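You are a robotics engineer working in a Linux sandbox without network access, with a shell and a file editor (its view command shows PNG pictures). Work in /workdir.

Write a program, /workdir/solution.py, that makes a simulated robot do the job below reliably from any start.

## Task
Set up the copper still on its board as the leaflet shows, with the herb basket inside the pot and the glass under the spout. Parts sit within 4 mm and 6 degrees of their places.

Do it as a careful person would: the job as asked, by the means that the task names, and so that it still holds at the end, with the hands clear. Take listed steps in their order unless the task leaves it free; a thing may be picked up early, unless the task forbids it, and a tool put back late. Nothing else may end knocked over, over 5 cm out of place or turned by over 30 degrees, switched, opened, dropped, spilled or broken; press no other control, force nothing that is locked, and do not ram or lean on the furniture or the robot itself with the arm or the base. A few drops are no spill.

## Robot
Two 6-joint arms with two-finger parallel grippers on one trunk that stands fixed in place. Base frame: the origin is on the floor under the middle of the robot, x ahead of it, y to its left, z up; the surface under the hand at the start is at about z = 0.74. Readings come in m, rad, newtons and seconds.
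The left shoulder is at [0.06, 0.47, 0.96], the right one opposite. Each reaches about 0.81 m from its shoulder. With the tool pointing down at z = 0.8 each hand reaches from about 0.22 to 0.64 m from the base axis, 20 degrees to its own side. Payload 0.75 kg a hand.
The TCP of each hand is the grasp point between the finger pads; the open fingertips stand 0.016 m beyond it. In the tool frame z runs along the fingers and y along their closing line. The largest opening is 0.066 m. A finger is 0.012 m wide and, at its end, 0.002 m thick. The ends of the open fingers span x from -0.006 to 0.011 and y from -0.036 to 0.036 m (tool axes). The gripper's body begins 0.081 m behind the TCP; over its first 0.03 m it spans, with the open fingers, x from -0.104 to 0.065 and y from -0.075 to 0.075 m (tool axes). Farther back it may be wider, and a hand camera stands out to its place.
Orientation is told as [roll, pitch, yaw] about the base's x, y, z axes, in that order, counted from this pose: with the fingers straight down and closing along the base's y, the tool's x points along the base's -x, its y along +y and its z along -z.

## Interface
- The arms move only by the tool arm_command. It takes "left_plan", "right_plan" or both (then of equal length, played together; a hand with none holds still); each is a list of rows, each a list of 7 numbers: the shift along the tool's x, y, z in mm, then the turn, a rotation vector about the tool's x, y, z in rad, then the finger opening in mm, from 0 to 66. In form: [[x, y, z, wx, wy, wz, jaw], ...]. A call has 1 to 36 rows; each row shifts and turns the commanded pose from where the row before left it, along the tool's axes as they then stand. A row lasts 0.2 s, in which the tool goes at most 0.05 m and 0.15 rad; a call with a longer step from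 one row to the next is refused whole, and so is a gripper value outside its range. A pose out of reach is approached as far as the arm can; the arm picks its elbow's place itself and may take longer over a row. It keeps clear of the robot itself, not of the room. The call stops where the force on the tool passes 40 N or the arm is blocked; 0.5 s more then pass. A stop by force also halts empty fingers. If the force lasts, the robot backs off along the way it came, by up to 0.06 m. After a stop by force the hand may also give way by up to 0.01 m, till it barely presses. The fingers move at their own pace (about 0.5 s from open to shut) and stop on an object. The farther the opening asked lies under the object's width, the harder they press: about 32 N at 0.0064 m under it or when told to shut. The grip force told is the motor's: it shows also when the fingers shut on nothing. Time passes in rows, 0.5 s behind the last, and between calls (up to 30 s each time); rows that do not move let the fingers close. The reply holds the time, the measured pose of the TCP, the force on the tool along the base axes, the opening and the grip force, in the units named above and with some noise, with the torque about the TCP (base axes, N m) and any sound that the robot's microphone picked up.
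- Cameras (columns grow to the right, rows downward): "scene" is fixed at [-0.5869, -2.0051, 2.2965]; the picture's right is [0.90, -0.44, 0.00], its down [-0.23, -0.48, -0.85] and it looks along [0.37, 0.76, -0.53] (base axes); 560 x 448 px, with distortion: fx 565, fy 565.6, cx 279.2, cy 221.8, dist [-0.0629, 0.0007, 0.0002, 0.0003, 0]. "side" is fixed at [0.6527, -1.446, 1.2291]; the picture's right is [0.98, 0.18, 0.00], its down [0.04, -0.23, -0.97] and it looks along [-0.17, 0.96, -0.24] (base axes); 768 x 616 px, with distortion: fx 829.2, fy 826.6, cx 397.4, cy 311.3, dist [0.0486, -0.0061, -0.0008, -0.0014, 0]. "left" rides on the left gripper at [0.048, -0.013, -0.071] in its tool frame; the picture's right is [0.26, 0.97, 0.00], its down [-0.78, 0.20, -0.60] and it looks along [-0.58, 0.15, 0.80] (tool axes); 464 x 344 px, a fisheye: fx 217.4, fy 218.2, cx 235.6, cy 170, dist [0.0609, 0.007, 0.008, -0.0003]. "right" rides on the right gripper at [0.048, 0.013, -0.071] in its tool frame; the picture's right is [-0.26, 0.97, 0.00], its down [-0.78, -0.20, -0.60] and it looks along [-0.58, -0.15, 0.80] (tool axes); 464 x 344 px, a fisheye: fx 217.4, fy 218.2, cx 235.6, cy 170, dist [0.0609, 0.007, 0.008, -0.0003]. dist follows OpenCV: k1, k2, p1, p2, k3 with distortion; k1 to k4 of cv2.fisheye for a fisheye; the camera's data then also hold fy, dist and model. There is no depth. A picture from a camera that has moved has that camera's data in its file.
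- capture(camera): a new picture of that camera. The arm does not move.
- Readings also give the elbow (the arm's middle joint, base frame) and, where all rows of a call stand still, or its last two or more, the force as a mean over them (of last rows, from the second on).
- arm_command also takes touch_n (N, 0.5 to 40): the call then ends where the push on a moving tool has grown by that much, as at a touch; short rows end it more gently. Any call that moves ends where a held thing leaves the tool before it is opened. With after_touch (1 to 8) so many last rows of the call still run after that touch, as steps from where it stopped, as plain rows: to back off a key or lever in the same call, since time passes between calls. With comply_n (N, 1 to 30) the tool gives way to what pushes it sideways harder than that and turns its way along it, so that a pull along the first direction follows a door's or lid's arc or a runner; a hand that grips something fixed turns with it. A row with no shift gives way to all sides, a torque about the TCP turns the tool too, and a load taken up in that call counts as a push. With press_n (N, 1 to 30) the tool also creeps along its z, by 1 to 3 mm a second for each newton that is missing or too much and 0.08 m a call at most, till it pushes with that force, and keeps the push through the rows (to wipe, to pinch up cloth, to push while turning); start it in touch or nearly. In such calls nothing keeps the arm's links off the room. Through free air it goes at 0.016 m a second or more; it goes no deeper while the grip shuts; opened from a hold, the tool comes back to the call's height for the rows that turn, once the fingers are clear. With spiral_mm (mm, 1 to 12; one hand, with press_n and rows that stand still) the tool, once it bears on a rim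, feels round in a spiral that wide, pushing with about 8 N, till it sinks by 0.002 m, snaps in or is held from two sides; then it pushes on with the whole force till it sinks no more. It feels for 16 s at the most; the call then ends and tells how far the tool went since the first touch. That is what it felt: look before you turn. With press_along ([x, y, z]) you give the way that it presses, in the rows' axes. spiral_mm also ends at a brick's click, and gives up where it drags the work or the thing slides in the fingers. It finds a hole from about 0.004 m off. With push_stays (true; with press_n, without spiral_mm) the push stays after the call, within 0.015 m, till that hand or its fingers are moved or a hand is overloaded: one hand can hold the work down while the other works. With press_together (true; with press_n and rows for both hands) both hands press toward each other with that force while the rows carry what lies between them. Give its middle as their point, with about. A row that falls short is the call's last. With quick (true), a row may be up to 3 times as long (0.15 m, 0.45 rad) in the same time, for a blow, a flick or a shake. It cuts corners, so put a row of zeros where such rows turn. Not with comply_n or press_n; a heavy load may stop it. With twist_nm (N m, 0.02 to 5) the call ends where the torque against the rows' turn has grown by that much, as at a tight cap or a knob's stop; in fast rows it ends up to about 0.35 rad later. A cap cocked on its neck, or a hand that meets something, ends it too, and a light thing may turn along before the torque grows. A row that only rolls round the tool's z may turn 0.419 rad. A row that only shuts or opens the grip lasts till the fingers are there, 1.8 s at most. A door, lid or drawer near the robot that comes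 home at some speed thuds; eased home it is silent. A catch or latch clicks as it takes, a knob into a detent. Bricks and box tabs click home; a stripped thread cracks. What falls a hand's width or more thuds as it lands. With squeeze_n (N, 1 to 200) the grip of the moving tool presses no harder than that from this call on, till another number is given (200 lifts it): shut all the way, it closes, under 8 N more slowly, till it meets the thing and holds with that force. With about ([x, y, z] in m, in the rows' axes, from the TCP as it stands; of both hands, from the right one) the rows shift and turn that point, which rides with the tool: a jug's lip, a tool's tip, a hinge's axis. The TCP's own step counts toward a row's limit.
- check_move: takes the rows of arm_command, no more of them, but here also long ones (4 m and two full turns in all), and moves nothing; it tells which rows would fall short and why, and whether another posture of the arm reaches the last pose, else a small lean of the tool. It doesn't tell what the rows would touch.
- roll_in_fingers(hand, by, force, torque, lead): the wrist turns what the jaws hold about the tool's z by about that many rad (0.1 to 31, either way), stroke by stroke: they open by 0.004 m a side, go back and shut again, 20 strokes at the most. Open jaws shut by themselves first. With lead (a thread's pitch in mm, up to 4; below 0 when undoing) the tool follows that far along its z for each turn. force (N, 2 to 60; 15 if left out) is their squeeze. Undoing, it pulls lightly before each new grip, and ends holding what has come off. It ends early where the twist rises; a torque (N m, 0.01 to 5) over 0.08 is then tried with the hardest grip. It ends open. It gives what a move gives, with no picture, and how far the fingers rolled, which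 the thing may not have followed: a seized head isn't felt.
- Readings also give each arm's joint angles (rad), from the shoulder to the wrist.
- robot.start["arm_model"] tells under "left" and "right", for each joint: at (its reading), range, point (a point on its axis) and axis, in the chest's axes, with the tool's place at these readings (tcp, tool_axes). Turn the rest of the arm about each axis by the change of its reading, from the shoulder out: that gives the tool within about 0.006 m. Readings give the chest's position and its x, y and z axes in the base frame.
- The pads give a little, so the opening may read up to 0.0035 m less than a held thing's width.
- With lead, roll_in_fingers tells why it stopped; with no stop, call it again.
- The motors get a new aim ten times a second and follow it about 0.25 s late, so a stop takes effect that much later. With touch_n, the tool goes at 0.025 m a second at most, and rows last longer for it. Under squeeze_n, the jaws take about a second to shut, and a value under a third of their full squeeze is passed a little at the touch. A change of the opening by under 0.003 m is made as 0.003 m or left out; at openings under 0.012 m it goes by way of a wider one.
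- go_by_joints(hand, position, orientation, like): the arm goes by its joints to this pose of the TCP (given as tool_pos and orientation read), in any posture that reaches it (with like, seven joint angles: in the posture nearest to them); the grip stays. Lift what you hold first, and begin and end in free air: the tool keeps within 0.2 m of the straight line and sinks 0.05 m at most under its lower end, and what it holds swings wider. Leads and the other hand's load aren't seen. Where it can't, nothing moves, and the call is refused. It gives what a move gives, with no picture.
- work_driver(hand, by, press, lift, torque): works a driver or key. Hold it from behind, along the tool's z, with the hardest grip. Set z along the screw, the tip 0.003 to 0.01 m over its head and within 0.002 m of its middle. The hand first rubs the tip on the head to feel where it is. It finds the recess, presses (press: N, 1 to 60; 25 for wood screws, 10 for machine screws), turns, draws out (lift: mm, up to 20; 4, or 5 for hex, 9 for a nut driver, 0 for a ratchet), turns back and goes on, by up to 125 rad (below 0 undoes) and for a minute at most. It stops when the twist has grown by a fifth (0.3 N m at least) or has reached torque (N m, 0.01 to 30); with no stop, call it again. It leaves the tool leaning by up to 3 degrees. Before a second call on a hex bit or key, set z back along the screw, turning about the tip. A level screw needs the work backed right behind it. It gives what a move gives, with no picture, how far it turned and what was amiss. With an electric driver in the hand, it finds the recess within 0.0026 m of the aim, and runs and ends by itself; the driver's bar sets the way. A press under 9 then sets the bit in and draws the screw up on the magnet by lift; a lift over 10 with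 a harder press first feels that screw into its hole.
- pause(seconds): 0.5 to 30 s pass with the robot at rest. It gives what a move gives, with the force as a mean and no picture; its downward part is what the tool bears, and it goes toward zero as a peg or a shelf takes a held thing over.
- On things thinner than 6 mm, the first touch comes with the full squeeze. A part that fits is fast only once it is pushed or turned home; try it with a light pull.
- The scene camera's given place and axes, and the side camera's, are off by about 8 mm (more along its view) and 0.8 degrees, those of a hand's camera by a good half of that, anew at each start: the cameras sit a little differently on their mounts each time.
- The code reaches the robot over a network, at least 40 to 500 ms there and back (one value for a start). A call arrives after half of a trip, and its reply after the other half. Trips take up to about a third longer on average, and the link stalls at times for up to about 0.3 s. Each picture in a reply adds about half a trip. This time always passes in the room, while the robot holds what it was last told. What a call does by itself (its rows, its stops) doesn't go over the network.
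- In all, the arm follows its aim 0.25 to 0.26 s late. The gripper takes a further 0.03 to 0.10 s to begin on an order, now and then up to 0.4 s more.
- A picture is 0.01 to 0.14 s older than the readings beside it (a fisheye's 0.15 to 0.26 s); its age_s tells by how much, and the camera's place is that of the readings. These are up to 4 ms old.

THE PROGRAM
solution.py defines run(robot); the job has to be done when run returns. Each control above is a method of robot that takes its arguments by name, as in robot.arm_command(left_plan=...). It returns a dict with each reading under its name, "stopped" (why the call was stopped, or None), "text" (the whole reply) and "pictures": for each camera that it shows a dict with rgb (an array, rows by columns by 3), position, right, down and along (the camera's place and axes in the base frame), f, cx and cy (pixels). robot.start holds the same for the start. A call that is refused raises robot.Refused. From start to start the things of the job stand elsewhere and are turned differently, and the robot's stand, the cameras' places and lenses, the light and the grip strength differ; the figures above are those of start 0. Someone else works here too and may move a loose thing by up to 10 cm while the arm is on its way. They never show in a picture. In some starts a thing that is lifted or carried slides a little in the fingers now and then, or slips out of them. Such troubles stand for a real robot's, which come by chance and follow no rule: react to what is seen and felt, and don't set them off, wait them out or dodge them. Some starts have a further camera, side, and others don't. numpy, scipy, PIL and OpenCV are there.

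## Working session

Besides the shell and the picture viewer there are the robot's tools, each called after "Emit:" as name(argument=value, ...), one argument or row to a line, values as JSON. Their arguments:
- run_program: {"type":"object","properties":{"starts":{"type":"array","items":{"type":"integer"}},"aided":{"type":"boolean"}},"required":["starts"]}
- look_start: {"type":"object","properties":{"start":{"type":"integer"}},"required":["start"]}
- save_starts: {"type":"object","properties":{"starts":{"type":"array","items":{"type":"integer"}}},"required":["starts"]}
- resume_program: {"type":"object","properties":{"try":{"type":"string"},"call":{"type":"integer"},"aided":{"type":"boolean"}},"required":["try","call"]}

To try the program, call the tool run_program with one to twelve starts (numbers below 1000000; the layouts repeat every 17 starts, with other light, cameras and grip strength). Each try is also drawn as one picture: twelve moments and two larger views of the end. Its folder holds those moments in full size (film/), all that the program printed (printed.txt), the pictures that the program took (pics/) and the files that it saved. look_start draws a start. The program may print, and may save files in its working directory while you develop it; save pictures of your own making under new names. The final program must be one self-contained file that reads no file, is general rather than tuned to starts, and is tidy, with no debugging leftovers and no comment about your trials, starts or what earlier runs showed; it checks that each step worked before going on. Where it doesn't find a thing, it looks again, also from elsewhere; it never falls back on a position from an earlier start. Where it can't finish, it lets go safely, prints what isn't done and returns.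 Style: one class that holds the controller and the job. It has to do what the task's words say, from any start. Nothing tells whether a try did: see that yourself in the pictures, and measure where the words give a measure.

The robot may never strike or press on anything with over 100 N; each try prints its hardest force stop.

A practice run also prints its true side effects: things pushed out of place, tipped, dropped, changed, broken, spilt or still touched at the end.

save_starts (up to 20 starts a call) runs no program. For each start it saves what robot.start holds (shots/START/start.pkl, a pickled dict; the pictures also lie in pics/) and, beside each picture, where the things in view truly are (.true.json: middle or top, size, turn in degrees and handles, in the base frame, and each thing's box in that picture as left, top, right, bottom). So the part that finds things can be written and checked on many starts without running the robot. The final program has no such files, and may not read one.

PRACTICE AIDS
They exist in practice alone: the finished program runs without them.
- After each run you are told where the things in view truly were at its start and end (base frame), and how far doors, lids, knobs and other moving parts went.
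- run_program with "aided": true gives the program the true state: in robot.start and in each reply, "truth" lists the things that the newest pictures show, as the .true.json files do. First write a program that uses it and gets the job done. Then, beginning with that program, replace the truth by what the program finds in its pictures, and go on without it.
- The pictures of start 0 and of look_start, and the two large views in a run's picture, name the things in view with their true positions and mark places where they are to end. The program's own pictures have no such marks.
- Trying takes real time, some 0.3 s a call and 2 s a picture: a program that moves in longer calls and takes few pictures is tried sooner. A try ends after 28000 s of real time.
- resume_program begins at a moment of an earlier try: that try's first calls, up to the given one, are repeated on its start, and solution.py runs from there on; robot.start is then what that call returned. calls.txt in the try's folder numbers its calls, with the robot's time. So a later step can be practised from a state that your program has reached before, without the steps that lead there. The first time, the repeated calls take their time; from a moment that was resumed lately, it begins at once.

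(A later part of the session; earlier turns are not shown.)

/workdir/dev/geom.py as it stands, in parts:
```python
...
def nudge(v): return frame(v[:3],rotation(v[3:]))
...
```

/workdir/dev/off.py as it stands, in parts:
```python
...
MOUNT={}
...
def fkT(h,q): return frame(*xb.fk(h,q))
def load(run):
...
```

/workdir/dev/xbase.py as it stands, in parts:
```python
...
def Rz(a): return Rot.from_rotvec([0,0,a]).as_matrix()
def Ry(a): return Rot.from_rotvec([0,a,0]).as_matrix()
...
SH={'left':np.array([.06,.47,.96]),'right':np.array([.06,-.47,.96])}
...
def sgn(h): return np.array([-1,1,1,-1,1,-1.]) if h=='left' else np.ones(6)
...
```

```bash
cd /workdir; cat dev/geom.py; cat dev/shapes.py
```

```text
import numpy as np, cv2
from types import SimpleNamespace as NS
from scipy.interpolate import CubicSpline
from scipy.spatial import cKDTree, ConvexHull
from scipy.spatial.transform import Rotation
MM=1e-3
def unit(v): return v/(np.linalg.norm(v,axis=-1,keepdims=True)+1e-12)
def rotation(v): return Rotation.from_rotvec(v).as_matrix()
def rotvec(R): return Rotation.from_matrix(R).as_rotvec()
def frame(p=(0,0,0),R=np.eye(3)):
    T=np.eye(4); T[:3,:3]=R; T[:3,3]=p; return T
def yawed(a): return rotation([0,0,a])
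def inverse(T): return frame(-T[:3,:3].T@T[:3,3],T[:3,:3].T)
def apply(T,X): return X@T[:3,:3].T+T[:3,3]
def nudge(v): return frame(v[:3],rotation(v[3:]))
def gap(A,B):
    D=inverse(A)@B; return np.r_[D[:3,3],rotvec(D[:3,:3])]
def curve(points,n=4):
    points=np.array(points,float)
    s=np.r_[0,np.cumsum(np.linalg.norm(np.diff(points,axis=0),axis=1))]
    t=np.interp(np.arange(n*(len(s)-1)+1)/n,np.arange(len(s)),s)
    return [tuple(p) for p in CubicSpline(s,points,bc_type='natural')(t)]
def grid_links(rows,cols):
    i=np.arange(rows*cols).reshape(rows,cols)
    return np.r_[np.c_[i[:-1].ravel(),i[1:].ravel()],np.c_[i[:,:-1].ravel(),i[:,1:].ravel()]]
def solid(skins,creases,distance,lo,hi):
    return NS(skins=skins,creases=creases,distance=distance,lo=np.array(lo),hi=np.array(hi))
def turned(profile,at=(0,0),arc=None,fast=False):
    """Solid of revolution; profile (r,z) in mm runs counter-clockwise."""
    p=np.array(profile,float)*MM; centre=np.array([*at,0])*MM
    count=int(np.clip(np.round(p[:,0].max()/MM/8)*12,24,96))
    a=np.radians(np.linspace(*(arc or (0,360)),count+1))
    out=np.c_[np.cos(a),np.sin(a),0*a]; up=np.array([0,0,1.])
    def sweep(q): return q[:,None,:1]*out+q[:,None,1:]*up
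    d=np.roll(p,-1,0)-p; n=unit(d[:,::-1]*[1,-1]); before=np.roll(n,1,0)
    sharp=(n*before).sum(1)<0.8; mid=unit(n+before)
    skins,creases=[],[]
    for i in range(len(p)):
        j=(i+1)%len(p)
        if p[i,0]+p[j,0]>0:
            t=np.linspace(0,1,int(np.linalg.norm(d[i])/(2.03*MM))+2)[:,None]
            n0,n1=(n[i] if sharp[i] else mid[i]),(n[i] if sharp[j] else mid[j])
            if np.linalg.norm(d[i])>9.03*MM: n0=n1=n[i]
            skins.append((sweep(p[i]+t*d[i])+centre,sweep(unit(n0+t*(n1-n0)))))
        if sharp[i] and p[i,0]>0 and n[i]@(-d[i-1])>0*-1 or False: pass
        if sharp[i] and p[i,0]>0:
            creases.append((sweep(p[i:i+1])[0]+centre,sweep(mid[i:i+1])[0],np.cross(up,out)))
    if arc:
        k=p[:,0].argmax(); t=np.linspace(.15,.85,6)[:,None]
        for r in (p[:,0].min(),p[:,0].max()):
          for e,s in ((0,-1),(-1,1)):
            X=centre+r*out[e]+up*(p[:,1].min()+t*np.ptp(p[:,1]))
            creases.append((X,np.tile(unit(s*np.cross(up,out[e])+out[e]*np.sign(r-p[:,0].mean())),(6,1)),np.tile(up,(6,1))))
    cell=.25*MM; lo=p.min(0)*[0,1]-[0,2*MM]; size=((p.max(0)+2*MM-lo)/cell).astype(int)+1
    cache=[]
    def distance(X):
        if not cache:
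            inside=np.zeros(size[::-1],np.uint8)
            cv2.fillPoly(inside,[np.round((p-lo)/cell*16).astype(np.int32)],1,shift=4)
            cache.append((cv2.distanceTransform(1-inside,cv2.DIST_L2,5)-cv2.distanceTransform(inside,cv2.DIST_L2,5))*cell)
        X=X-centre; q=(np.stack([np.hypot(X[...,0],X[...,1]),X[...,2]],-1)-lo)/cell
        k=np.clip(np.round(q),0,size-1).astype(int)
        D=cache[0][k[...,1],k[...,0]]+np.maximum(np.linalg.norm(q-k,axis=-1)-.7,0)*cell
        if arc: D=np.where((np.degrees(np.arctan2(X[...,1],X[...,0]))-arc[0])%360>arc[1]-arc[0],np.maximum(D,2*MM),D)
        return D
    r=p[:,0].max()
    return solid(skins,creases,distance,centre+[-r,-r,p[:,1].min()],centre+[r,r,p[:,1].max()])
def tube(path,radius):
    p=np.array(path,float)*MM; r=radius*MM
    t=unit(np.gradient(p,axis=0)); u=unit(np.cross(p[-1]-p[0],p[len(p)//2]-p[0])); v=np.cross(t,u)
    a=np.linspace(0,2*np.pi,25)[:,None]; N=np.cos(a)*u+np.sin(a)*v[:,None]
    tree=cKDTree(p)
    return solid([(p[:,None]+r*N,N)],[],lambda X:tree.query(X)[0]-r,p.min(0)-r,p.max(0)+r)
def convex(corners):
    p=np.array(corners,float)*MM; hull=ConvexHull(p); planes=hull.equations; creases=[]
    for i,(face,others) in enumerate(zip(hull.simplices,hull.neighbors)):
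        for k,j in enumerate(others):
            if j>i and planes[i,:3]@planes[j,:3]<.9:
                a,b=p[np.delete(face,k)]; n=int(np.linalg.norm(b-a)/(3.03*MM))+1
                t=(np.arange(n)[:,None]+.5)/n
                creases.append((a+t*(b-a),np.tile(unit(planes[i,:3]+planes[j,:3]),(n,1)),np.tile(unit(b-a),(n,1))))
    planes=np.unique(planes.round(9),axis=0)
    return solid([],creases,lambda X:(X@planes[:,:3].T+planes[:,3]).max(-1),p.min(0),p.max(0))
def block(x,y,z): return convex([(a,b,c) for a in x for b in y for c in z])
def shape(*solids):
    P,N,links,n=[np.zeros((0,3))],[np.zeros((0,3))],[np.zeros((0,2),int)],0
    for s in solids:
        for X,M in s.skins:
            P.append(X.reshape(-1,3)); N.append(M.reshape(-1,3)); links.append(grid_links(*X.shape[:2])+n); n+=len(P[-1])
    C=[np.concatenate([c[k] for s in solids for c in s.creases]) for k in range(3)]
    return NS(solids=solids,points=np.concatenate(P),normals=np.concatenate(N),links=np.concatenate(links),crease=C[0],crease_out=C[1],crease_along=C[2],
              lo=np.min([s.lo for s in solids],0),hi=np.max([s.hi for s in solids],0))
def contour(sh,eye):
    g=((sh.points-eye)*sh.normals).sum(1); i,j=sh.links[g[sh.links[:,0]]*g[sh.links[:,1]]<0].T
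    t=(g[i]/(g[i]-g[j]))[:,None]
    X=sh.points[i]+t*(sh.points[j]-sh.points[i]); N=unit(sh.normals[i]+t*(sh.normals[j]-sh.normals[i]))
    M=unit(np.cross(sh.crease-eye,sh.crease_along)); M*=np.where((M*sh.crease_out).sum(1)<0,-1,1)[:,None]
    n=len(sh.points)+np.arange(len(M))
    return np.r_[X,sh.crease],np.r_[N,M],np.r_[N,sh.crease_out],(np.r_[i,n],np.r_[j,n],np.r_[t[:,0],0*n])
def blocked(sh,eye,X,margin=0.):
    length=np.linalg.norm(eye-X,axis=1); d=(eye-X)/length[:,None]+1e-12; hit=np.zeros(len(X),bool); step=.7*MM
    for s in sh.solids:
        a,b=(s.lo-margin-X)/d,(s.hi+margin-X)/d
        t0=np.maximum(np.minimum(a,b).max(1),0); t1=np.minimum(np.maximum(a,b).min(1),length)
        rays=np.flatnonzero((t1>t0)&~hit); t=t0[rays]
        while len(rays):
            D=s.distance(X[rays]+t[:,None]*d[rays])-margin
            hit[rays[D<0]]=True; t=t+np.maximum(D,step)
            go=(D>=0)&(t<t1[rays]); rays,t=rays[go],t[go]
    return hit
def project(lens,X):
    r=np.hypot(X[...,0],X[...,1])+1e-12; th=np.arctan2(r,X[...,2]); t2=th*th; k=lens['dist']
    s=th*(1+t2*(k[0]+t2*(k[1]+t2*(k[2]+t2*k[3]))))/r
    return np.stack([lens['f']*s*X[...,0]+lens['cx'],lens['fy']*s*X[...,1]+lens['cy']],-1)
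def sample(img,uv,interp=cv2.INTER_LINEAR):
    uv=uv.astype(np.float32)
    return cv2.remap(img,uv[...,0],uv[...,1],interp,borderMode=cv2.BORDER_REPLICATE)
def camera_frame(p): return frame(p['position'],Rotation.from_matrix(np.array([p['right'],p['down'],p['along']]).T).as_matrix())
def visible_edges(lens,usable,cam,sh,T,others,spacing=3.):
    C=inverse(cam)@T; eye=inverse(C)[:3,3]
    X,M,O,idx=contour(sh,eye); Xc=apply(C,X); uv=project(lens,Xc); h,w=usable.shape
    k=np.flatnonzero((Xc[:,2]>0)&(uv>0).all(1)&(uv<[w-1,h-1]).all(1))
    k=k[usable[uv[k,1].astype(int),uv[k,0].astype(int)]]
    k=k[~blocked(sh,eye,X[k]+.45*MM*O[k]+.3*MM*M[k]+1.2*MM*unit(eye-X[k]))]
    if len(k):
        _,first=np.unique((uv[k]/spacing).astype(int)@[1,4096],return_index=True); k=k[first]
    for s2,T2 in others:
        D=inverse(T2)@T
        if len(k): k=k[~blocked(s2,apply(D,eye),apply(D,X[k]+3*MM*unit(eye-X[k])+.5*MM*O[k]),.5*MM)]
    return X[k],M[k],tuple(a[k] for a in idx)
def find_edges(lens,img,usable,C,X,M,reach,keep=3):
    Xc=apply(C,X); ray=unit(Xc); m=M@C[:3,:3].T; m=unit(m-ray*(m*ray).sum(1,keepdims=True)); side=np.cross(ray,m)
    t=np.arange(-reach-1,reach+1.01,.5); f=lens['f']
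    line=ray[:,None]+t[:,None]/f*m[:,None]
    v=sum(sample(img,project(lens,line+s/f*side[:,None]),cv2.INTER_CUBIC) for s in (-1,0,1))/3
    ok=sample(usable.astype(np.float32),project(lens,line))>.99
    g=np.linalg.norm(v[:,2:]-v[:,:-2],axis=-1)
    a,b,c=g[:,:-2],g[:,1:-1],g[:,2:]
    peak=np.where((b>a)&(b>=c)&ok[:,2:-2],b,0); where=t[2:-2]+.25*(a-c)/np.minimum(a-2*b+c,-1e-6)
    best=np.argsort(-peak,1)[:,:keep]
    return ray,m,np.take_along_axis(where,best,1),np.take_along_axis(peak,best,1)
from geom import *
import json,os
class Par(dict):
    def __call__(s,n,d): return s.setdefault(n,float(d))
def ring(ri,ro,z0,z1,**k): return turned([(ri,z0),(ro,z0),(ro,z1),(ri,z1)],**k)
def rod(r,z0,z1,**k): return turned([(0,z0),(r,z0),(r,z1),(0,z1)],**k)
def torus(R,z,r,**k): return turned([(R+r*np.cos(a),z+r*np.sin(a)) for a in np.arange(12)*np.pi/6],**k)
def three(r): return [(r*np.cos(a),r*np.sin(a)) for a in np.radians([90,210,330])]
def board(v):
    t=v('t',18); a=(v('ax',-80),v('ay',20)); b=(v('bx',80),v('by',20)); g=(v('gx',80),v('gy',-53)); zt=v('deck',100)
    return shape(block((-150,150),(-90,90),(0,t)),
      ring(v('ri',26),v('ro',30),t,v('rh',22),at=a),
      *[ring(v('si',4.5),v('so',8.5),t,v('sh',25),at=np.add(a,c)) for c in three(v('sr',46))],
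      ring(v('gi',19),v('go',22),t,v('gh',21),at=g),
      turned([(0,t),(v('p0',31),t),(v('p0',31),v('p0z',25)),(v('p1',16),v('p1z',35)),(v('p2',14),v('p2z',45)),(v('p3',20),v('p3z',62)),(v('p4',15),v('p4z',80)),(v('p5',20),v('p5z',86)),(v('p6',44),v('p6z',92)),(v('p6',44),zt),(0,zt)],at=b),
      ring(v('ci',41),v('co',44),zt,v('ch',116),at=b,arc=(-90+v('gap',14),270-v('gap',14))))
def burner(v):
    return shape(turned([(0,0),(v('r0',22.5),0),(v('r',24),v('z0',2))]+curve([(v('r',24),v('z1',20)),(v('r2',21.5),26),(15,v('z3',29.5)),(v('rn',7),v('z4',31))],3)+[(v('rn',7),v('z5',36)),(v('rw',3.2),v('z5',36)),(v('rw',3.2),v('top',42)),(0,v('top',42))]))
def trivet(v):
    return shape(ring(v('ri',42),v('ro',50),v('z0',57),v('top',66)),*[rod(v('leg',3.2),0,v('z0',57),at=c) for c in three(v('R',46))])
def pot(v):
    rn=v('rn',27); top=v('top',104); ri=v('ri',24.5)
    return shape(turned([(0,0)]+curve([(v('r0',34),0),(v('r1',48),10),(v('r2',57),24),(v('r3',59.5),38),(v('r4',57),52),(v('r5',49),66),(v('r6',38),76),(rn,v('zn',81))],3)+[(rn,top),(ri,top),(ri,60),(0,60)]),
      torus(v('bR',59.3),v('bz',38),v('br',1.2)))
def basket(v):
    zf=v('zf',36); rk=v('rk',7)
    return shape(turned([(0,0),(v('r0',23),0),(v('r1',23),v('zu',34)),(v('rf',27),v('zu',34)),(v('rf',27),zf),(v('ri',20.5),zf),(v('ri',20.5),2),(0,2)]),
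      turned([(0,v('k0',48)),(rk,v('k0',48)),(rk,v('k1',62)),(v('rk1',5),v('top',64)),(0,v('top',64))]))
def head(v):
    rs=v('rs',31); rn=v('rn',10.5); top=v('top',102)
    return shape(turned([(v('si',28),0),(rs,0)]+curve([(rs,v('zs',15)),(v('r1',38),25),(v('r2',41),38),(v('r3',37.5),51),(v('r4',27),63),(v('r5',17),73),(rn,v('zn',80))],3)+[(rn,top),(v('ri',8),top),(v('ri',8),70),(0,70),(0,15),(v('si',28),15)]))
def glass(v):
    return shape(turned([(0,0),(v('r0',18),0),(v('r1',21.5),v('top',55)),(v('ri',20),v('top',55)),(16.5,7),(0,7)]))
def cooler(v):
    zs=v('zs',22)
    return shape(turned([(0,0),(v('r',39),0),(v('r',39),v('zr',76)),(36.5,v('zr',76)),(36.5,45),(0,45)]),torus(v('R',38),v('zr',76),v('rr',2.2)),
      ring(v('ii',6),v('io',8.5),60,v('top',97),at=(v('ix',0),v('iy',0))),
      tube(curve([(0,-39,zs),(0,-50,zs),(0,-60,v('zs1',22)),(0,v('y2',-69),v('zs2',21)),(0,v('y3',-73),v('zs3',15))],4),v('sr',3.5)))
def pipe(v):
    rc=v('rc',14.5); L=v('L',160); top=v('top',136); z0=v('z0',73); rw=v('rw',6); e=v('rt',5.5)
    return shape(turned([(v('ci',11.5),z0),(rc,z0),(rc,v('z1',85)),(v('rc2',13.7),v('z1',85)),(v('rc2',13.7),v('z2',94)),(v('r3',8),v('z3',104)),(v('r4',7.5),v('z4',116)),(rw,v('z4',116)),(rw,top),(v('wi',3),top),(v('wi',3),110),(0,110),(0,95),(v('ci',11.5),95)]),
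      tube(curve([(4,0,v('a0',108)),(25,0,v('a1',117)),(55,0,v('a2',120)),(90,0,v('a3',111)),(v('x4',122),0,90),(v('x5',146),0,60),(v('x6',158),0,32),(L,0,14)],10),e),
      rod(v('re',5.5),0,14,at=(L,0)))
def thermo(v):
    return shape(rod(v('r',17),v('z0',31),v('top',42)),rod(v('rs',2),0,v('z0',31)))
def holder(v):
    return shape(turned([(0,0),(v('r',20),0),(v('r',20),v('z0',5)),(v('r1',9),v('z0',5)),(v('r1',9),v('top',27)),(0,v('top',27))]))
def rest(v):
    t=v('t',12)
    return shape(block((-110,110),(-30,30),(0,t)),rod(v('r',10.5),t,102,at=(v('x0',-80),0)),ring(v('si',6.5),v('so',12),t,v('sh',24),at=(v('x1',80),0)))
MAKERS=dict(board=board,burner=burner,trivet=trivet,pot=pot,basket=basket,head=head,glass=glass,cooler=cooler,pipe=pipe,thermo=thermo,holder=holder,rest=rest)
NAMES={'still board':'board','spirit burner':'burner','still trivet':'trivet','copper still pot':'pot','herb basket':'basket','onion shaped still head':'head','little green glass':'glass','worm cooler':'cooler','swan neck pipe':'pipe','dial thermometer':'thermo','thermometer holder':'holder','pipe rest':'rest'}
PF='/workdir/dev/par.json'
PAR={n:Par() for n in MAKERS}
if os.path.exists(PF):
    for n,d in json.load(open(PF)).items(): PAR[n].update(d)
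def build(): return {n:f(PAR[n]) for n,f in MAKERS.items()}
def true_poses(things):
    out={}
    for t in things:
        n=NAMES.get(t['name'])
        if n is None: continue
        R=yawed(np.radians(t['yaw'])); c=np.array([*t['centre'][:2],t['foot_top_z'][0]])
        if n=='cooler': c=c+R@[0,.018,0]
        if n=='pipe': c=c+R@[-.0755,0,0]
        out[n]=frame(c,R)
    return out
```

```bash
cd /workdir; cat dev/ba.py; cat dev/off.py; cat dev/x1.py; cat dev/sheet.py; cat dev/par.json | head -c 3000
```

```text
from off import *
import scipy.sparse as sp, scipy.sparse.linalg as spl, time
FIX={'burner':['top'],'trivet':['top'],'pot':[],'thermo':[], 'board':[]}
def allpts(sh): return np.r_[sh.points,sh.crease]
def shape_jac(n):
    base=allpts(MAKERS[n](PAR[n])); J={}
    for k in PAR[n]:
        for e in (.01,-.01):
            v=Par(PAR[n]); v[k]+=e; A=allpts(MAKERS[n](v))
            if A.shape==base.shape and np.abs(A-base).max()<1e-4: J[k]=(A-base)/e; break
    return J
def soft(where,peak,r,sig):
    d=where-r[:,None]; s=np.minimum(peak/25,1)**2
    w=s*np.exp(-.5*(d/sig)**2)*np.sqrt(peak/(peak.max(1,keepdims=True)+1e-6)); tot=w.sum(1)
    return (w*d).sum(1)/(tot+1e-9),tot/(tot+.15)
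def measure(p,cam,SH,poses,reach,sig,maxd=.45):
    out={}
    for n,T in poses.items():
        if np.linalg.norm(T[:3,3]-cam[:3,3])>maxd+(.1 if n=='board' else 0) or n in getattr(p,'skip',()): continue
        X,M,idx=visible_edges(p.p,p.usable,cam,SH[n],T,[(SH[o],poses[o]) for o in poses if o!=n])
        if len(X)<5: continue
        C=inverse(cam)@T
        ray,m,where,peak=find_edges(p.p,p.img,p.usable,C,X,M,reach)
        e,w=soft(where,peak,np.zeros(len(X)),sig)
        Xc=apply(C,X); k=(p.p['f']/np.linalg.norm(Xc,axis=1))[:,None]; M=m@C[:3,:3]
        out[n]=NS(e=e,w=w,Jc=-k*np.c_[m,np.cross(Xc,m)],Jo=k*np.c_[M,np.cross(X,M)],M=M*k,idx=idx,X=X)
    return out
def prep(P):
    for h in MOUNT:
      for run in {p.run for p in P}:
        L=[p for p in P if p.h==h and p.run==run]
        if not L: continue
        st=np.array([p.p['rgb'] for p in L]).astype(np.float32)
        mx=np.percentile(st.mean(-1),85,axis=0); usable=cv2.erode((mx>105).astype(np.uint8),np.ones((7,7)))>0
        for p in L: p.usable=usable; p.img=p.p['rgb'].astype(np.float32)
def joint(P,OB,reach,sig,fit_shape=True,parts=None):
    SH=build(); col={}; n0=0
    for p in P: col[id(p)]=n0; n0+=6
    for k in OB: col[k]=n0; n0+=3
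    SJ={}
    if fit_shape:
      for n in parts or SH:
        SJ[n]={k:v for k,v in shape_jac(n).items() if k not in FIX.get(n,[])}; col[n]=n0; n0+=len(SJ[n])
    H=np.zeros((n0,n0)); g=np.zeros(n0); stat={}
    for p in P:
        poses={n:OB[p.key[n]].T for n in p.T}
        for n,m in measure(p,p.cam,SH,poses,reach,sig).items():
            J=[m.Jc,m.Jo[:,[0,1,5]]]; c=[col[id(p)]+np.arange(6),col[p.key[n]]+np.arange(3)]
            if n in SJ:
                i,j,t=m.idx; J.append(np.array([((d[i]*(1-t[:,None])+d[j]*t[:,None])*m.M).sum(1) for d in SJ[n].values()]).T); c.append(col[n]+np.arange(len(SJ[n])))
            J=np.hstack(J); c=np.concatenate(c)
            H[np.ix_(c,c)]+=J.T@(J*m.w[:,None]); g[c]+=J.T@(m.w*m.e)
            s=stat.setdefault(n,np.zeros(3)); s+=[len(m.e),m.w.sum(),(m.w*m.e**2).sum()]
        c=col[id(p)]+np.arange(6); W=1/np.array([.008]*3+[.03]*3)**2
        H[c,c]+=W; g[c]+=W*gap(p.cam,p.prior)
    for k,o in OB.items():
        c=col[k]+np.arange(3); W=1/np.array([.0003,.0003,.005])**2*(.2 if k[1] in('pipe','cooler','head') else 1)
        H[c,c]+=W; g[c]+=W*gap(o.T,o.T0)[[0,1,5]]
    for n in SJ:
        c=col[n]+np.arange(len(SJ[n])); H[c,c]+=3.
    x=np.linalg.solve(H,g)*1.3
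    for p in P: p.cam=p.cam@nudge(x[col[id(p)]:][:6])
    for k,o in OB.items(): d=x[col[k]:]; o.T=o.T@nudge(np.array([d[0],d[1],0,0,0,d[2]]))
    for n in SJ:
        for j,k in enumerate(SJ[n]): PAR[n][k]+=float(np.clip(x[col[n]+j],-1.5,1.5))
    print(reach,sig,' '.join(f'{n}:{s[1]/s[0]:.2f}/{np.sqrt(s[2]/s[1]):.2f}' for n,s in stat.items()),flush=True)
def objects(P):
    OB={}
    for p in P:
        p.key={}
        for n,T in p.T.items():
            k=(p.run,n,tuple(T[:2,3].round(3))); p.key[n]=k; OB.setdefault(k,NS(T=T.copy(),T0=T.copy()))
    return OB
if __name__=='__main__':
    res=pickle.load(open('dev/coarse.pkl','rb')); P=[]
    for run in ['005_start3','005_start12']: P+=load(run)[0]
    prep(P); OB=objects(P)
    for p in P: p.cam=res[p.run,p.i]; p.prior=p.cam.copy()
    for reach,sig in [(12,8),(12,6),(8,5),(8,4),(6,3),(6,3),(4,2)]: joint(P,OB,reach,sig,False)
    for reach,sig in [(6,3)]*3+[(4,2)]*4+[(3,1.2)]*5: joint(P,OB,reach,sig)
    json.dump(PAR,open(PF,'w'),indent=0)
    pickle.dump(({(p.run,p.i):p.cam for p in P},OB),open('dev/ba.pkl','wb'))
    for n in PAR: print(n,{k:round(v,1) for k,v in PAR[n].items()})
    SH=build()
    sheet([draw(p,p.cam,SH,{n:OB[p.key[n]].T for n in p.T},1.33,p.usable) for p in P if p.run=='005_start3' and p.i in (20,40,68,80,171,179,215,223,233)],'dev/a.png',3)
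import sys,pickle; sys.path.insert(0,'/workdir/dev')
from shapes import *
from sheet import sheet
import xbase as xb
MOUNT={}
for h,s in (('left',1),('right',-1)):
    MOUNT[h]=frame([.048,-.013*s,-.071],Rotation.from_matrix(xb.CAMR[h]).as_matrix())
def fkT(h,q): return frame(*xb.fk(h,q))
def load(run):
    log=pickle.load(open(f'/workdir/runs/{run}/log.pkl','rb')); out=[]; T={}
    for i,(n,k,r) in enumerate(log):
        if 'truth' in r: T.update(true_poses(r['truth']))
        if 'left_tool_pos' in r: last=r
        if n=='capture':
            for h,p in r['pictures'].items():
                if h in MOUNT: out.append(NS(i=i,tag=k['tag'],h=h,p=p,cam0=camera_frame(p),q=np.delete(last[h+'_joint angles'],2),T=dict(T),last=last,run=run,truth=r.get('truth')))
    return out,log
def draw(pic,cam,SH,poses,s=2,usable=None):
    im=cv2.resize(pic.p['rgb'][...,::-1],None,fx=s,fy=s,interpolation=cv2.INTER_CUBIC)
    if usable is None: usable=np.ones(pic.p['rgb'].shape[:2],bool)
    for n,T in poses.items():
        X,M,_=visible_edges(pic.p,usable,cam,SH[n],T,[(SH[o],poses[o]) for o in poses if o!=n],spacing=2.)
        for u in project(pic.p,apply(inverse(cam)@T,X)):
            cv2.circle(im,tuple(np.round(((u+.5)*s-.5)*16).astype(int)),12,(255,255,0),-1,shift=4)
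    return cv2.putText(cv2.rotate(im,cv2.ROTATE_180),f'{pic.i} {pic.h}',(5,20),0,.6,(0,255,255),2)
def run(robot):
    x=X(robot); T=truth(robot.start)
    b=T['still board']; B=Rz(np.radians(b['yaw']))
    T['ring']=dict(centre=np.array([*b['centre'][:2],.77])+B@[-.075,0,0],foot_top_z=[.74,.8],size=[.1,.1,.02])
    T['ped']=dict(centre=np.array([*b['centre'][:2],.80])+B@[.085,-.01,0],foot_top_z=[.74,.856],size=[.15,.1,.02])
    pi=T['swan neck pipe']; P=Rz(np.radians(pi['yaw']))
    T['cap']=dict(centre=np.array([*pi['centre'][:2],.85])+P@[-.075,0,0],foot_top_z=[.74,.888],size=[.05,.05,.05])
    T['end']=dict(centre=np.array([*pi['centre'][:2],.79])+P@[.085,0,0],foot_top_z=[.74,.85],size=[.05,.05,.05])
    def clear(p,R):
        pts=np.array([[0,0,.016],[0,.036,.016],[0,-.036,.016]]+[[a,c,z] for a in(-.104,0,.065) for c in(-.075,0,.075) for z in(-.081,-.13)]+[[0,c,-.04] for c in (-.05,.05)])@R.T+p
        if pts[:,2].min()<.775: return False
        for n,t in T.items():
            if n in('ring','ped','cap','end'): continue
            l=(pts-t['centre'])@Rz(np.radians(t['yaw']))
            if (np.abs(l)<np.array(t['size'])/2+.028).all(1).any(): return False
        return True
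    try:
        x.move('right',[.3,-.45,1.05],tool(0,0))
        for h in ['left','right']:
            for n,t in T.items():
                c=np.array(t['centre'])
                if n in('pipe rest','leaflet') or 'yard' in n: continue
                if n not in('ring','ped','still board') and (c[1]>-.05)!=(h=='left'): continue
                az=np.arctan2(*(c-SH[h])[[1,0]])
                for daz,tilt,up in [(0,0,.55),(0,0,.1),(.9,.2,.25),(-.9,.2,.25),(0,.55,.1)]:
                    R=tool(az+daz,tilt)
                    for D in np.arange(.11+.5*max(t['size']),.34,.015):
                        p=view(h,c,R,D,up)
                        if clear(p,R) and ik(h,p,R) is not None: break
                    else: continue
                    p0,Rc=x.cmd[h]
                    if p0[2]<.93: x.move(h,[*p0[:2],.94],Rc,hold=0)
                    if p[2]<.93: x.move(h,[*p[:2],.94],R,hold=0)
                    shot(x,h,p,R,n)
            p0,Rc=x.cmd[h]; x.move(h,[*p0[:2],1.0],Rc)
            x.move(h,[.3,.45 if h=='left' else -.45,1.05],tool(0,0))
            if h=='left': pass
    finally: x.save()
import pickle,sys,cv2,numpy as np
def pics(run):
    log=pickle.load(open(f'/workdir/runs/{run}/log.pkl','rb'))
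    return [(i,k['tag'],c,p) for i,(n,k,r) in enumerate(log) if n=='capture' for c,p in r['pictures'].items()]
def sheet(ims,out,cols=4):
    ims=list(ims)
    while len(ims)%cols: ims.append(ims[0]*0)
    cv2.imwrite(out,np.vstack([np.hstack(ims[i:i+cols]) for i in range(0,len(ims),cols)]))
if __name__=='__main__':
    run=sys.argv[1]; tags=sys.argv[2].split(',')
    ims=[cv2.putText(cv2.rotate(p['rgb'][...,::-1].copy(),cv2.ROTATE_180),f'{i} {c} {t}',(5,20),0,.6,(0,255,255),2) for i,t,c,p in pics(run) if any(a in t for a in tags)]
    sheet(ims,'/workdir/dev/a.png')
{
"board": {
"t": 15.107879570151855,
"ax": -78.7548288713275,
"ay": 18.39712111078697,
"bx": 82.46789913220884,
"by": 18.17863229559292,
"gx": 82.017666156051,
"gy": -54.977028013966624,
"deck": 97.32358012370256,
"ri": 26.973215570387723,
"ro": 26.147797940535042,
"rh": 19.0208437512484,
"sr": 46.25072392722451,
"si": 6.853998583189802,
"so": 6.416842835987642,
"sh": 21.051742564468444,
"gi": 20.79218694324289,
"go": 20.267345365607955,
"gh": 19.990280860964006,
"p0": 33.090592121654495,
"p0z": 22.70708577607892,
"p1": 16.947301926045412,
"p1z": 33.682643956730566,
"p2": 17.693278738889607,
"p2z": 41.77123644195747,
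"p3": 21.336076811753532,
"p3z": 55.815044005627975,
"p4": 13.67540590972442,
"p4z": 81.20559101115248,
"p5": 23.006416861750715,
"p5z": 81.29364354111254,
"p6": 43.98875537317731,
"p6z": 88.06151136226231,
"ci": 41.977428487173874,
"co": 42.75778648318982,
"ch": 113.78023907100018,
"gap": 10.822254511199457
},
"burner": {
"r0": 23.11261934137691,
"r": 23.806861173990466,
"z0": 1.4369916839417238,
"z1": 20.28635041182849,
"r2": 19.95455898573642,
"z3": 29.65206761607045,
"rn": 7.3899326072068785,
"z4": 30.30234918068969,
"z5": 31.915203163714665,
"rw": 2.5678333760824463,
"top": 42.0
},
"trivet": {
"ri": 41.90779902222935,
"ro": 49.69602007215592,
"z0": 54.7036290414098,
"top": 66.0,
"R": 45.995137850766426,
"leg": 3.100141743404262
},
"pot": {
"rn": 25.176137543378232,
"top": 103.30365601602738,
"ri": 25.557130274677878,
"r0": 43.372416825881764,
"r1": 52.9721427722239,
"r2": 58.60946007434141,
"r3": 60.270588121301905,
"r4": 56.62104558051141,
"r5": 46.980315667940275,
"r6": 33.606615125421534,
"zn": 78.61185809716149,
"bR": 60.36038498523045,
"bz": 38.9712072116409,
"br": -0.08992487470610536
},
"basket": {
"zf": 40.2782886742561,
"rk": 6.745021116677607,
"r0": 18.353399666319643,
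"r1": 20.084620519802282,
"zu": 40.29042622717017,
"rf": 26.6552973115718,
"ri": 20.183339636976694,
"k0": 49.37484981687414,
"k1": 61.74988411797264,
"rk1": 7.0228601637017745,
"top": 62.51865517168145
},
"head": {
"rs": 30.33503456581084,
"rn": 10.197615338730197,
"top": 101.12433027266947,
"si": 28.0,
"zs": 15.173088859170146,
"r1": 39.0633349107112,
"r2": 39.903157383901835,
"r3": 36.82005261608116,
"r4": 24.552576674508252,
"r5": 15.81877790629787,
"zn": 77.66473562308924,
"ri": 7.949739926837626
},
"glass": {
"r0": 17.752233564896954,
"r1": 21.25082371311463,
"top": 53.814816715537376,
"ri": 21.45218322828737
},
"cooler": {
"zs": 10.337544461456472,
"r": 39.92888777589579,
"zr": 69.66590710667255,
"R": 36.61412458698624,
"rr": -0.18244205540402264,
"ii": 7.485778605378388,
"io": 8.434719362478422,
"top": 94.54182451626245,
"ix": -0.4795663361422501,
"iy": 0.484750158500266,
"zs1": 9.564648108151333,
"y2": -63.87293377411538,
"zs2": 10.35161867977676,
"y3": -70.20366177486588,
"zs3": 11.78225305019187,
"sr": -0.235198745338839
},
"pipe": {
"rc": 14.70918226517304,
"L": 160.1579317458613,
"top": 131.58345675125443,
"z0": 70.46392223393882,
"rw": 5.9
```

```bash
cd /workdir; ls -la src pics | head -30; ls runs; python - <<'E'
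import json
for n,d in json.load(open('dev/par.json')).items(): print(n,{k:round(v,1) for k,v in d.items()})
E
```

```text
pics:
total 8
drwxr-xr-x 2 agent agent 4096 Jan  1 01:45 .
drwxr-xr-x 8 agent agent 4096 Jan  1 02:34 ..

src:
total 8
drwxr-xr-x 2 agent agent 4096 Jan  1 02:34 .
drwxr-xr-x 8 agent agent 4096 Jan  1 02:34 ..
002_start3
003_start0
004_start0
005_start12
005_start3
board {'t': 15.1, 'ax': -78.8, 'ay': 18.4, 'bx': 82.5, 'by': 18.2, 'gx': 82.0, 'gy': -55.0, 'deck': 97.3, 'ri': 27.0, 'ro': 26.1, 'rh': 19.0, 'sr': 46.3, 'si': 6.9, 'so': 6.4, 'sh': 21.1, 'gi': 20.8, 'go': 20.3, 'gh': 20.0, 'p0': 33.1, 'p0z': 22.7, 'p1': 16.9, 'p1z': 33.7, 'p2': 17.7, 'p2z': 41.8, 'p3': 21.3, 'p3z': 55.8, 'p4': 13.7, 'p4z': 81.2, 'p5': 23.0, 'p5z': 81.3, 'p6': 44.0, 'p6z': 88.1, 'ci': 42.0, 'co': 42.8, 'ch': 113.8, 'gap': 10.8}
burner {'r0': 23.1, 'r': 23.8, 'z0': 1.4, 'z1': 20.3, 'r2': 20.0, 'z3': 29.7, 'rn': 7.4, 'z4': 30.3, 'z5': 31.9, 'rw': 2.6, 'top': 42.0}
trivet {'ri': 41.9, 'ro': 49.7, 'z0': 54.7, 'top': 66.0, 'R': 46.0, 'leg': 3.1}
pot {'rn': 25.2, 'top': 103.3, 'ri': 25.6, 'r0': 43.4, 'r1': 53.0, 'r2': 58.6, 'r3': 60.3, 'r4': 56.6, 'r5': 47.0, 'r6': 33.6, 'zn': 78.6, 'bR': 60.4, 'bz': 39.0, 'br': -0.1}
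basket {'zf': 40.3, 'rk': 6.7, 'r0': 18.4, 'r1': 20.1, 'zu': 40.3, 'rf': 26.7, 'ri': 20.2, 'k0': 49.4, 'k1': 61.7, 'rk1': 7.0, 'top': 62.5}
head {'rs': 30.3, 'rn': 10.2, 'top': 101.1, 'si': 28.0, 'zs': 15.2, 'r1': 39.1, 'r2': 39.9, 'r3': 36.8, 'r4': 24.6, 'r5': 15.8, 'zn': 77.7, 'ri': 7.9}
glass {'r0': 17.8, 'r1': 21.3, 'top': 53.8, 'ri': 21.5}
cooler {'zs': 10.3, 'r': 39.9, 'zr': 69.7, 'R': 36.6, 'rr': -0.2, 'ii': 7.5, 'io': 8.4, 'top': 94.5, 'ix': -0.5, 'iy': 0.5, 'zs1': 9.6, 'y2': -63.9, 'zs2': 10.4, 'y3': -70.2, 'zs3': 11.8, 'sr': -0.2}
pipe {'rc': 14.7, 'L': 160.2, 'top': 131.6, 'z0': 70.5, 'rw': 5.9, 'rt': 4.8, 'ci': 9.8, 'z1': 86.4, 'rc2': 14.9, 'z2': 87.5, 'r3': 9.3, 'z3': 98.4, 'r4': 6.4, 'z4': 112.1, 'wi': 3.8, 'a0': 108.4, 'a1': 115.3, 'a2': 115.7, 'a3': 103.9, 'x4': 111.6, 'x5': 145.9, 'x6': 160.1, 're': 6.6}
thermo {'r': 15.7, 'z0': 37.2, 'top': 37.9, 'rs': -0.1}
holder {'r': 20.1, 'z0': 1.5, 'r1': 8.7, 'top': 23.1}
rest {'t': 4.5, 'r': 10.2, 'x0': -80.4, 'si': 3.0, 'so': 9.0, 'sh': 22.1, 'x1': 76.9}
```

View /workdir/dev/a.png

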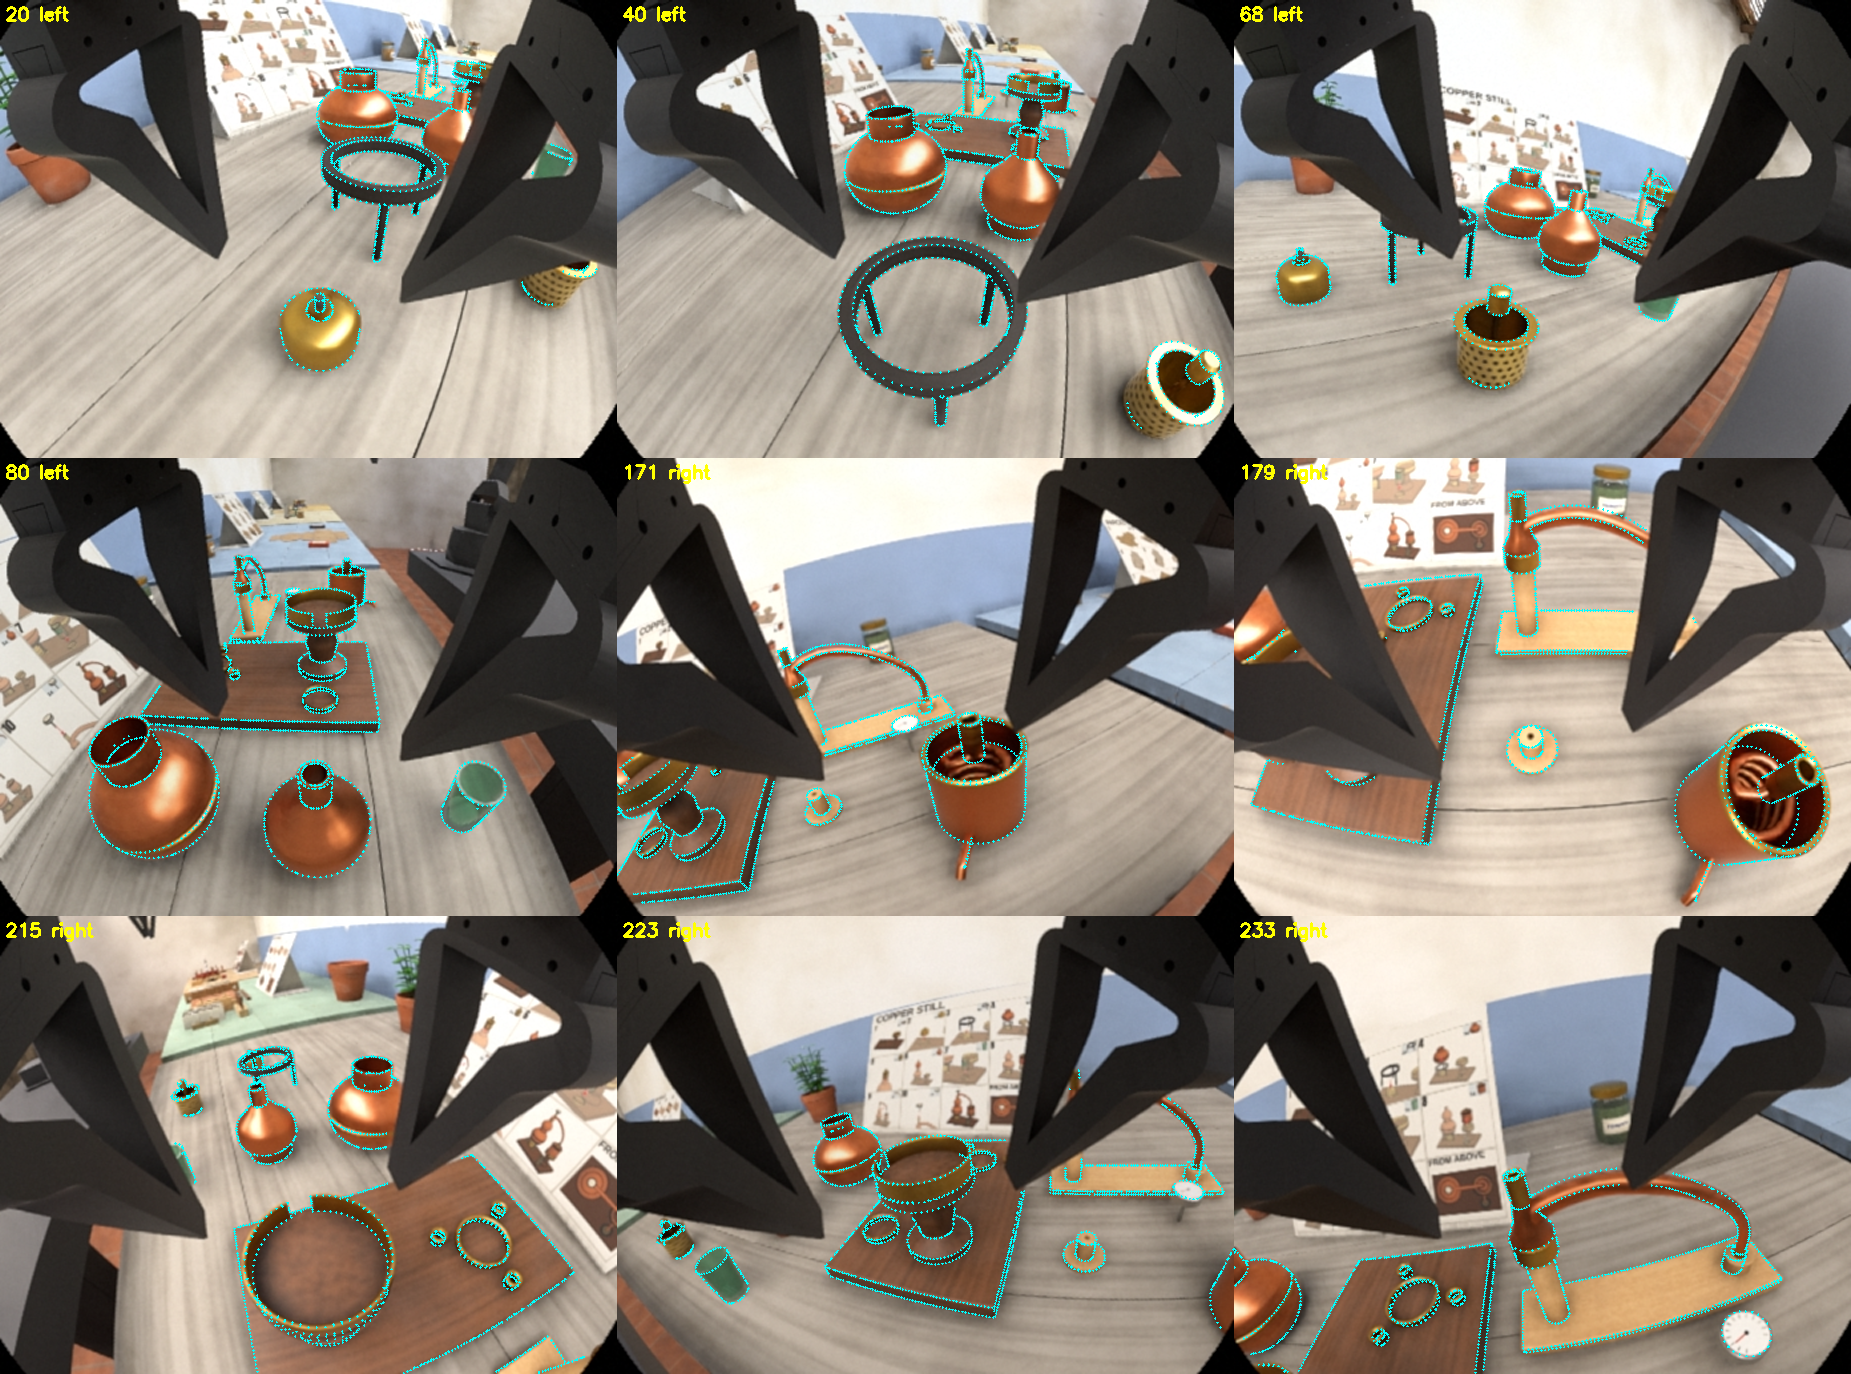

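View /workdir/start0/pics/000_side.png

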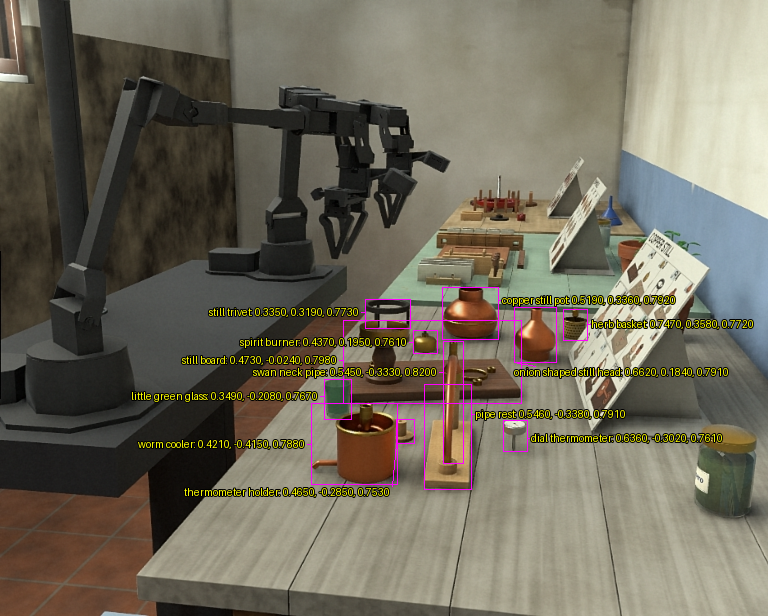

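```bash
cd /workdir; cat > dev/t3.py <<'E'
from off import *
from scipy.optimize import least_squares
np.set_printoptions(precision=2,suppress=True,linewidth=170)
cams,OB=pickle.load(open('dev/ba.pkl','rb'))
def chain(h,q):
    s=xb.sgn(h); q=np.array(q)*s; Rz,Ry=xb.Rz,xb.Ry
    A=Rz(q[0]); B=A@Ry(q[1]); e=xb.SH[h]+B@[.06,0,.3]; F=A@Ry(q[1]+q[2]); w=e+F[:,2]*.3
    G=F@Rz(q[3]); H=G@Ry(q[4]); R=H@Rz(q[5])
    ax=np.array([[0,0,1],A[:,1],A[:,1],F[:,2],G[:,1],H[:,2]])*s[:,None]; pt=np.array([xb.SH[h],xb.SH[h],e,w,w,w])
    return ax,pt,e,w,R
def grav(h,q):
    ax,pt,e,w,R=chain(h,q)
    ms=[(1,(xb.SH[h]+e)/2,.8),(2,(e+w)/2,.8),(5,w+R@[.01,0,.08],.7)]
    return np.array([sum(ax[j]@np.cross(c-pt[j],[0,0,-9.8*m]) for k,c,m in ms if k>=j) for j in range(6)])
for run in ['005_start3','005_start12']:
    P,log=load(run)
    for h in MOUNT:
        L=[p for p in P if p.h==h]
        # motion direction
        for p in L:
            qs=[np.delete(r[h+'_joint angles'],2) for n,k,r in log[:p.i] if 'left_tool_pos' in r]
            d=np.zeros(6)
            for a,b in zip(qs[:-1],qs[1:]): d=np.clip(d+(b-a)/.02,-1,1)
            p.d=d; p.g=grav(h,p.q)
        def res(x,mode):
            out=[]
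            for p in L:
                q=p.q+x[:6]
                if 'g' in mode: q=q+x[12:18]*p.g
                if 'd' in mode: q=q+x[18:24]*p.d
                if 's' in mode: q=q+x[24:30]*np.tanh(p.g/.05)
                C=fkT(h,q)@MOUNT[h]@nudge(x[6:12])
                out.append(gap(C,cams[p.run,p.i])*[1000,1000,1000,200,200,200])
            return np.r_[np.concatenate(out),x*10]
        for mode in ['','g','d','s','gd','gs','gds']:
            r=least_squares(res,np.zeros(30),args=(mode,),loss='soft_l1')
            e=r.fun[:-30].reshape(-1,6)
            print(run,h,len(L),mode,'med',np.median(np.abs(e),0),'rms',e.std(0))
            if mode in('gds',): print(np.degrees(r.x.reshape(5,6)[[0,2,3,4]]), r.x[6:9]*1000,np.degrees(r.x[9:12]))
E
python dev/t3.py
```

```text
005_start3 left 27  med [1.73 1.88 1.86 0.46 0.52 0.8 ] rms [4.02 4.01 3.42 2.75 3.61 1.83]
005_start3 left 27 g med [1.75 1.37 1.64 0.65 0.47 0.82] rms [3.96 3.66 3.37 2.88 3.62 1.88]
005_start3 left 27 d med [1.54 1.91 1.73 0.38 0.46 0.49] rms [4.07 4.01 3.45 2.78 3.61 1.77]
005_start3 left 27 s med [1.76 1.71 1.81 0.49 0.47 0.84] rms [3.95 3.97 3.4  2.78 3.57 1.8 ]
005_start3 left 27 gd med [1.79 1.35 1.7  0.56 0.37 0.62] rms [3.96 3.65 3.38 2.92 3.63 1.84]
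005_start3 left 27 gs med [1.74 1.29 1.87 0.89 0.4  0.91] rms [3.91 3.67 3.32 2.84 3.58 1.8 ]
005_start3 left 27 gds med [1.79 1.29 1.85 0.76 0.52 0.55] rms [3.92 3.65 3.34 2.87 3.54 1.73]
[[ 1.85 -1.39  0.76 -1.19 -3.03 -0.2 ]
 [-0.    0.13 -0.03  0.48 -2.21  0.22]
 [-0.02  0.21  0.76  0.29  3.03  0.1 ]
 [ 0.   -1.39  0.76  0.3   0.37  7.2 ]] [ 0.76 -5.96 -4.23] [0.08 0.36 0.52]
005_start3 right 41  med [0.88 1.15 1.57 0.72 0.37 0.52] rms [2.02 1.88 2.16 1.32 0.88 1.05]
005_start3 right 41 g med [0.94 0.96 1.2  0.46 0.39 0.51] rms [1.98 1.71 2.06 0.93 0.78 0.89]
005_start3 right 41 d med [0.96 0.97 1.62 0.57 0.46 0.59] rms [1.96 1.96 2.09 1.15 0.85 1.05]
005_start3 right 41 s med [1.05 1.07 1.6  0.64 0.41 0.64] rms [2.   1.87 2.1  1.21 0.85 1.09]
005_start3 right 41 gd med [1.05 0.94 1.2  0.31 0.32 0.56] rms [1.96 1.7  2.05 0.9  0.76 0.9 ]
005_start3 right 41 gs med [1.01 0.89 1.14 0.54 0.46 0.5 ] rms [1.98 1.71 2.05 0.94 0.78 0.88]
005_start3 right 41 gds med [1.02 0.99 1.15 0.28 0.38 0.48] rms [1.95 1.7  2.05 0.91 0.76 0.9 ]
[[-1.64  1.93 -0.41  3.16  1.65  2.09]
 [ 0.   -0.2   0.06  0.54 -2.05 -0.11]
 [-0.04  0.01 -0.03 -0.08 -0.17 -0.05]
 [-0.    0.05 -0.41  0.03  0.07 -2.42]] [0.39 4.08 2.16] [-0.46 -1.26  1.59]
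005_start12 left 25  med [0.48 0.51 0.36 0.36 0.26 0.21] rms [0.86 1.   0.57 0.66 0.47 0.34]
005_start12 left 25 g med [0.4  0.38 0.4  0.3  0.29 0.21] rms [0.82 0.75 0.54 0.83 0.48 0.36]
005_start12 left 25 d med [0.5  0.54 0.29 0.36 0.29 0.29] rms [0.81 1.01 0.57 0.65 0.45 0.36]
005_start12 left 25 s med [0.51 0.51 0.39 0.25 0.36 0.2 ] rms [0.83 0.98 0.59 0.68 0.47 0.3 ]
005_start12 left 25 gd med [0.44 0.42 0.3  0.32 0.26 0.29] rms [0.77 0.75 0.54 0.82 0.47 0.38]
005_start12 left 25 gs med [0.41 0.38 0.38 0.31 0.35 0.21] rms [0.8  0.74 0.53 0.84 0.49 0.35]
005_start12 left 25 gds med [0.44 0.44 0.27 0.33 0.27 0.25] rms [0.74 0.73 0.53 0.85 0.47 0.37]
[[-0.56 -0.16 -0.16  1.75 -0.05 -1.1 ]
 [-0.   -0.01  0.28 -0.17  0.53  0.02]
 [ 0.03  0.05 -0.16 -0.01  0.05 -0.02]
 [-0.   -0.16 -0.16  0.42 -0.14  0.46]] [ 4.79 -2.72 -1.92] [-0.13 -0.83  0.73]
005_start12 right 34  med [2.25 1.57 1.99 0.86 0.67 0.62] rms [2.49 2.54 2.68 1.11 0.95 1.14]
005_start12 right 34 g med [2.39 1.62 1.81 0.83 0.59 0.63] rms [2.47 2.27 2.39 1.06 0.93 1.16]
005_start12 right 34 d med [1.92 1.63 1.8  0.9  0.56 0.71] rms [2.38 2.46 2.65 1.06 0.95 1.21]
005_start12 right 34 s med [2.24 1.28 2.03 0.78 0.66 0.66] rms [2.47 2.52 2.67 1.07 0.97 1.22]
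005_start12 right 34 gd med [2.22 1.14 1.93 0.74 0.54 0.63] rms [2.42 2.14 2.36 1.03 0.94 1.18]
005_start12 right 34 gs med [2.44 1.54 1.75 0.78 0.6  0.58] rms [2.49 2.29 2.38 1.04 0.92 1.1 ]
005_start12 right 34 gds med [2.18 1.24 1.88 0.68 0.51 0.65] rms [2.42 2.15 2.36 1.02 0.93 1.16]
[[-1.24  1.97 -0.1   1.8   1.78  0.69]
 [-0.   -0.2  -0.08 -1.51 -2.05 -0.16]
 [-0.1  -0.14 -0.11 -0.19 -0.19 -0.1 ]
 [-0.    0.24 -0.1  -0.11  0.07 -3.79]] [-1.95  4.32 -1.07] [0.43 0.17 1.  ]
```

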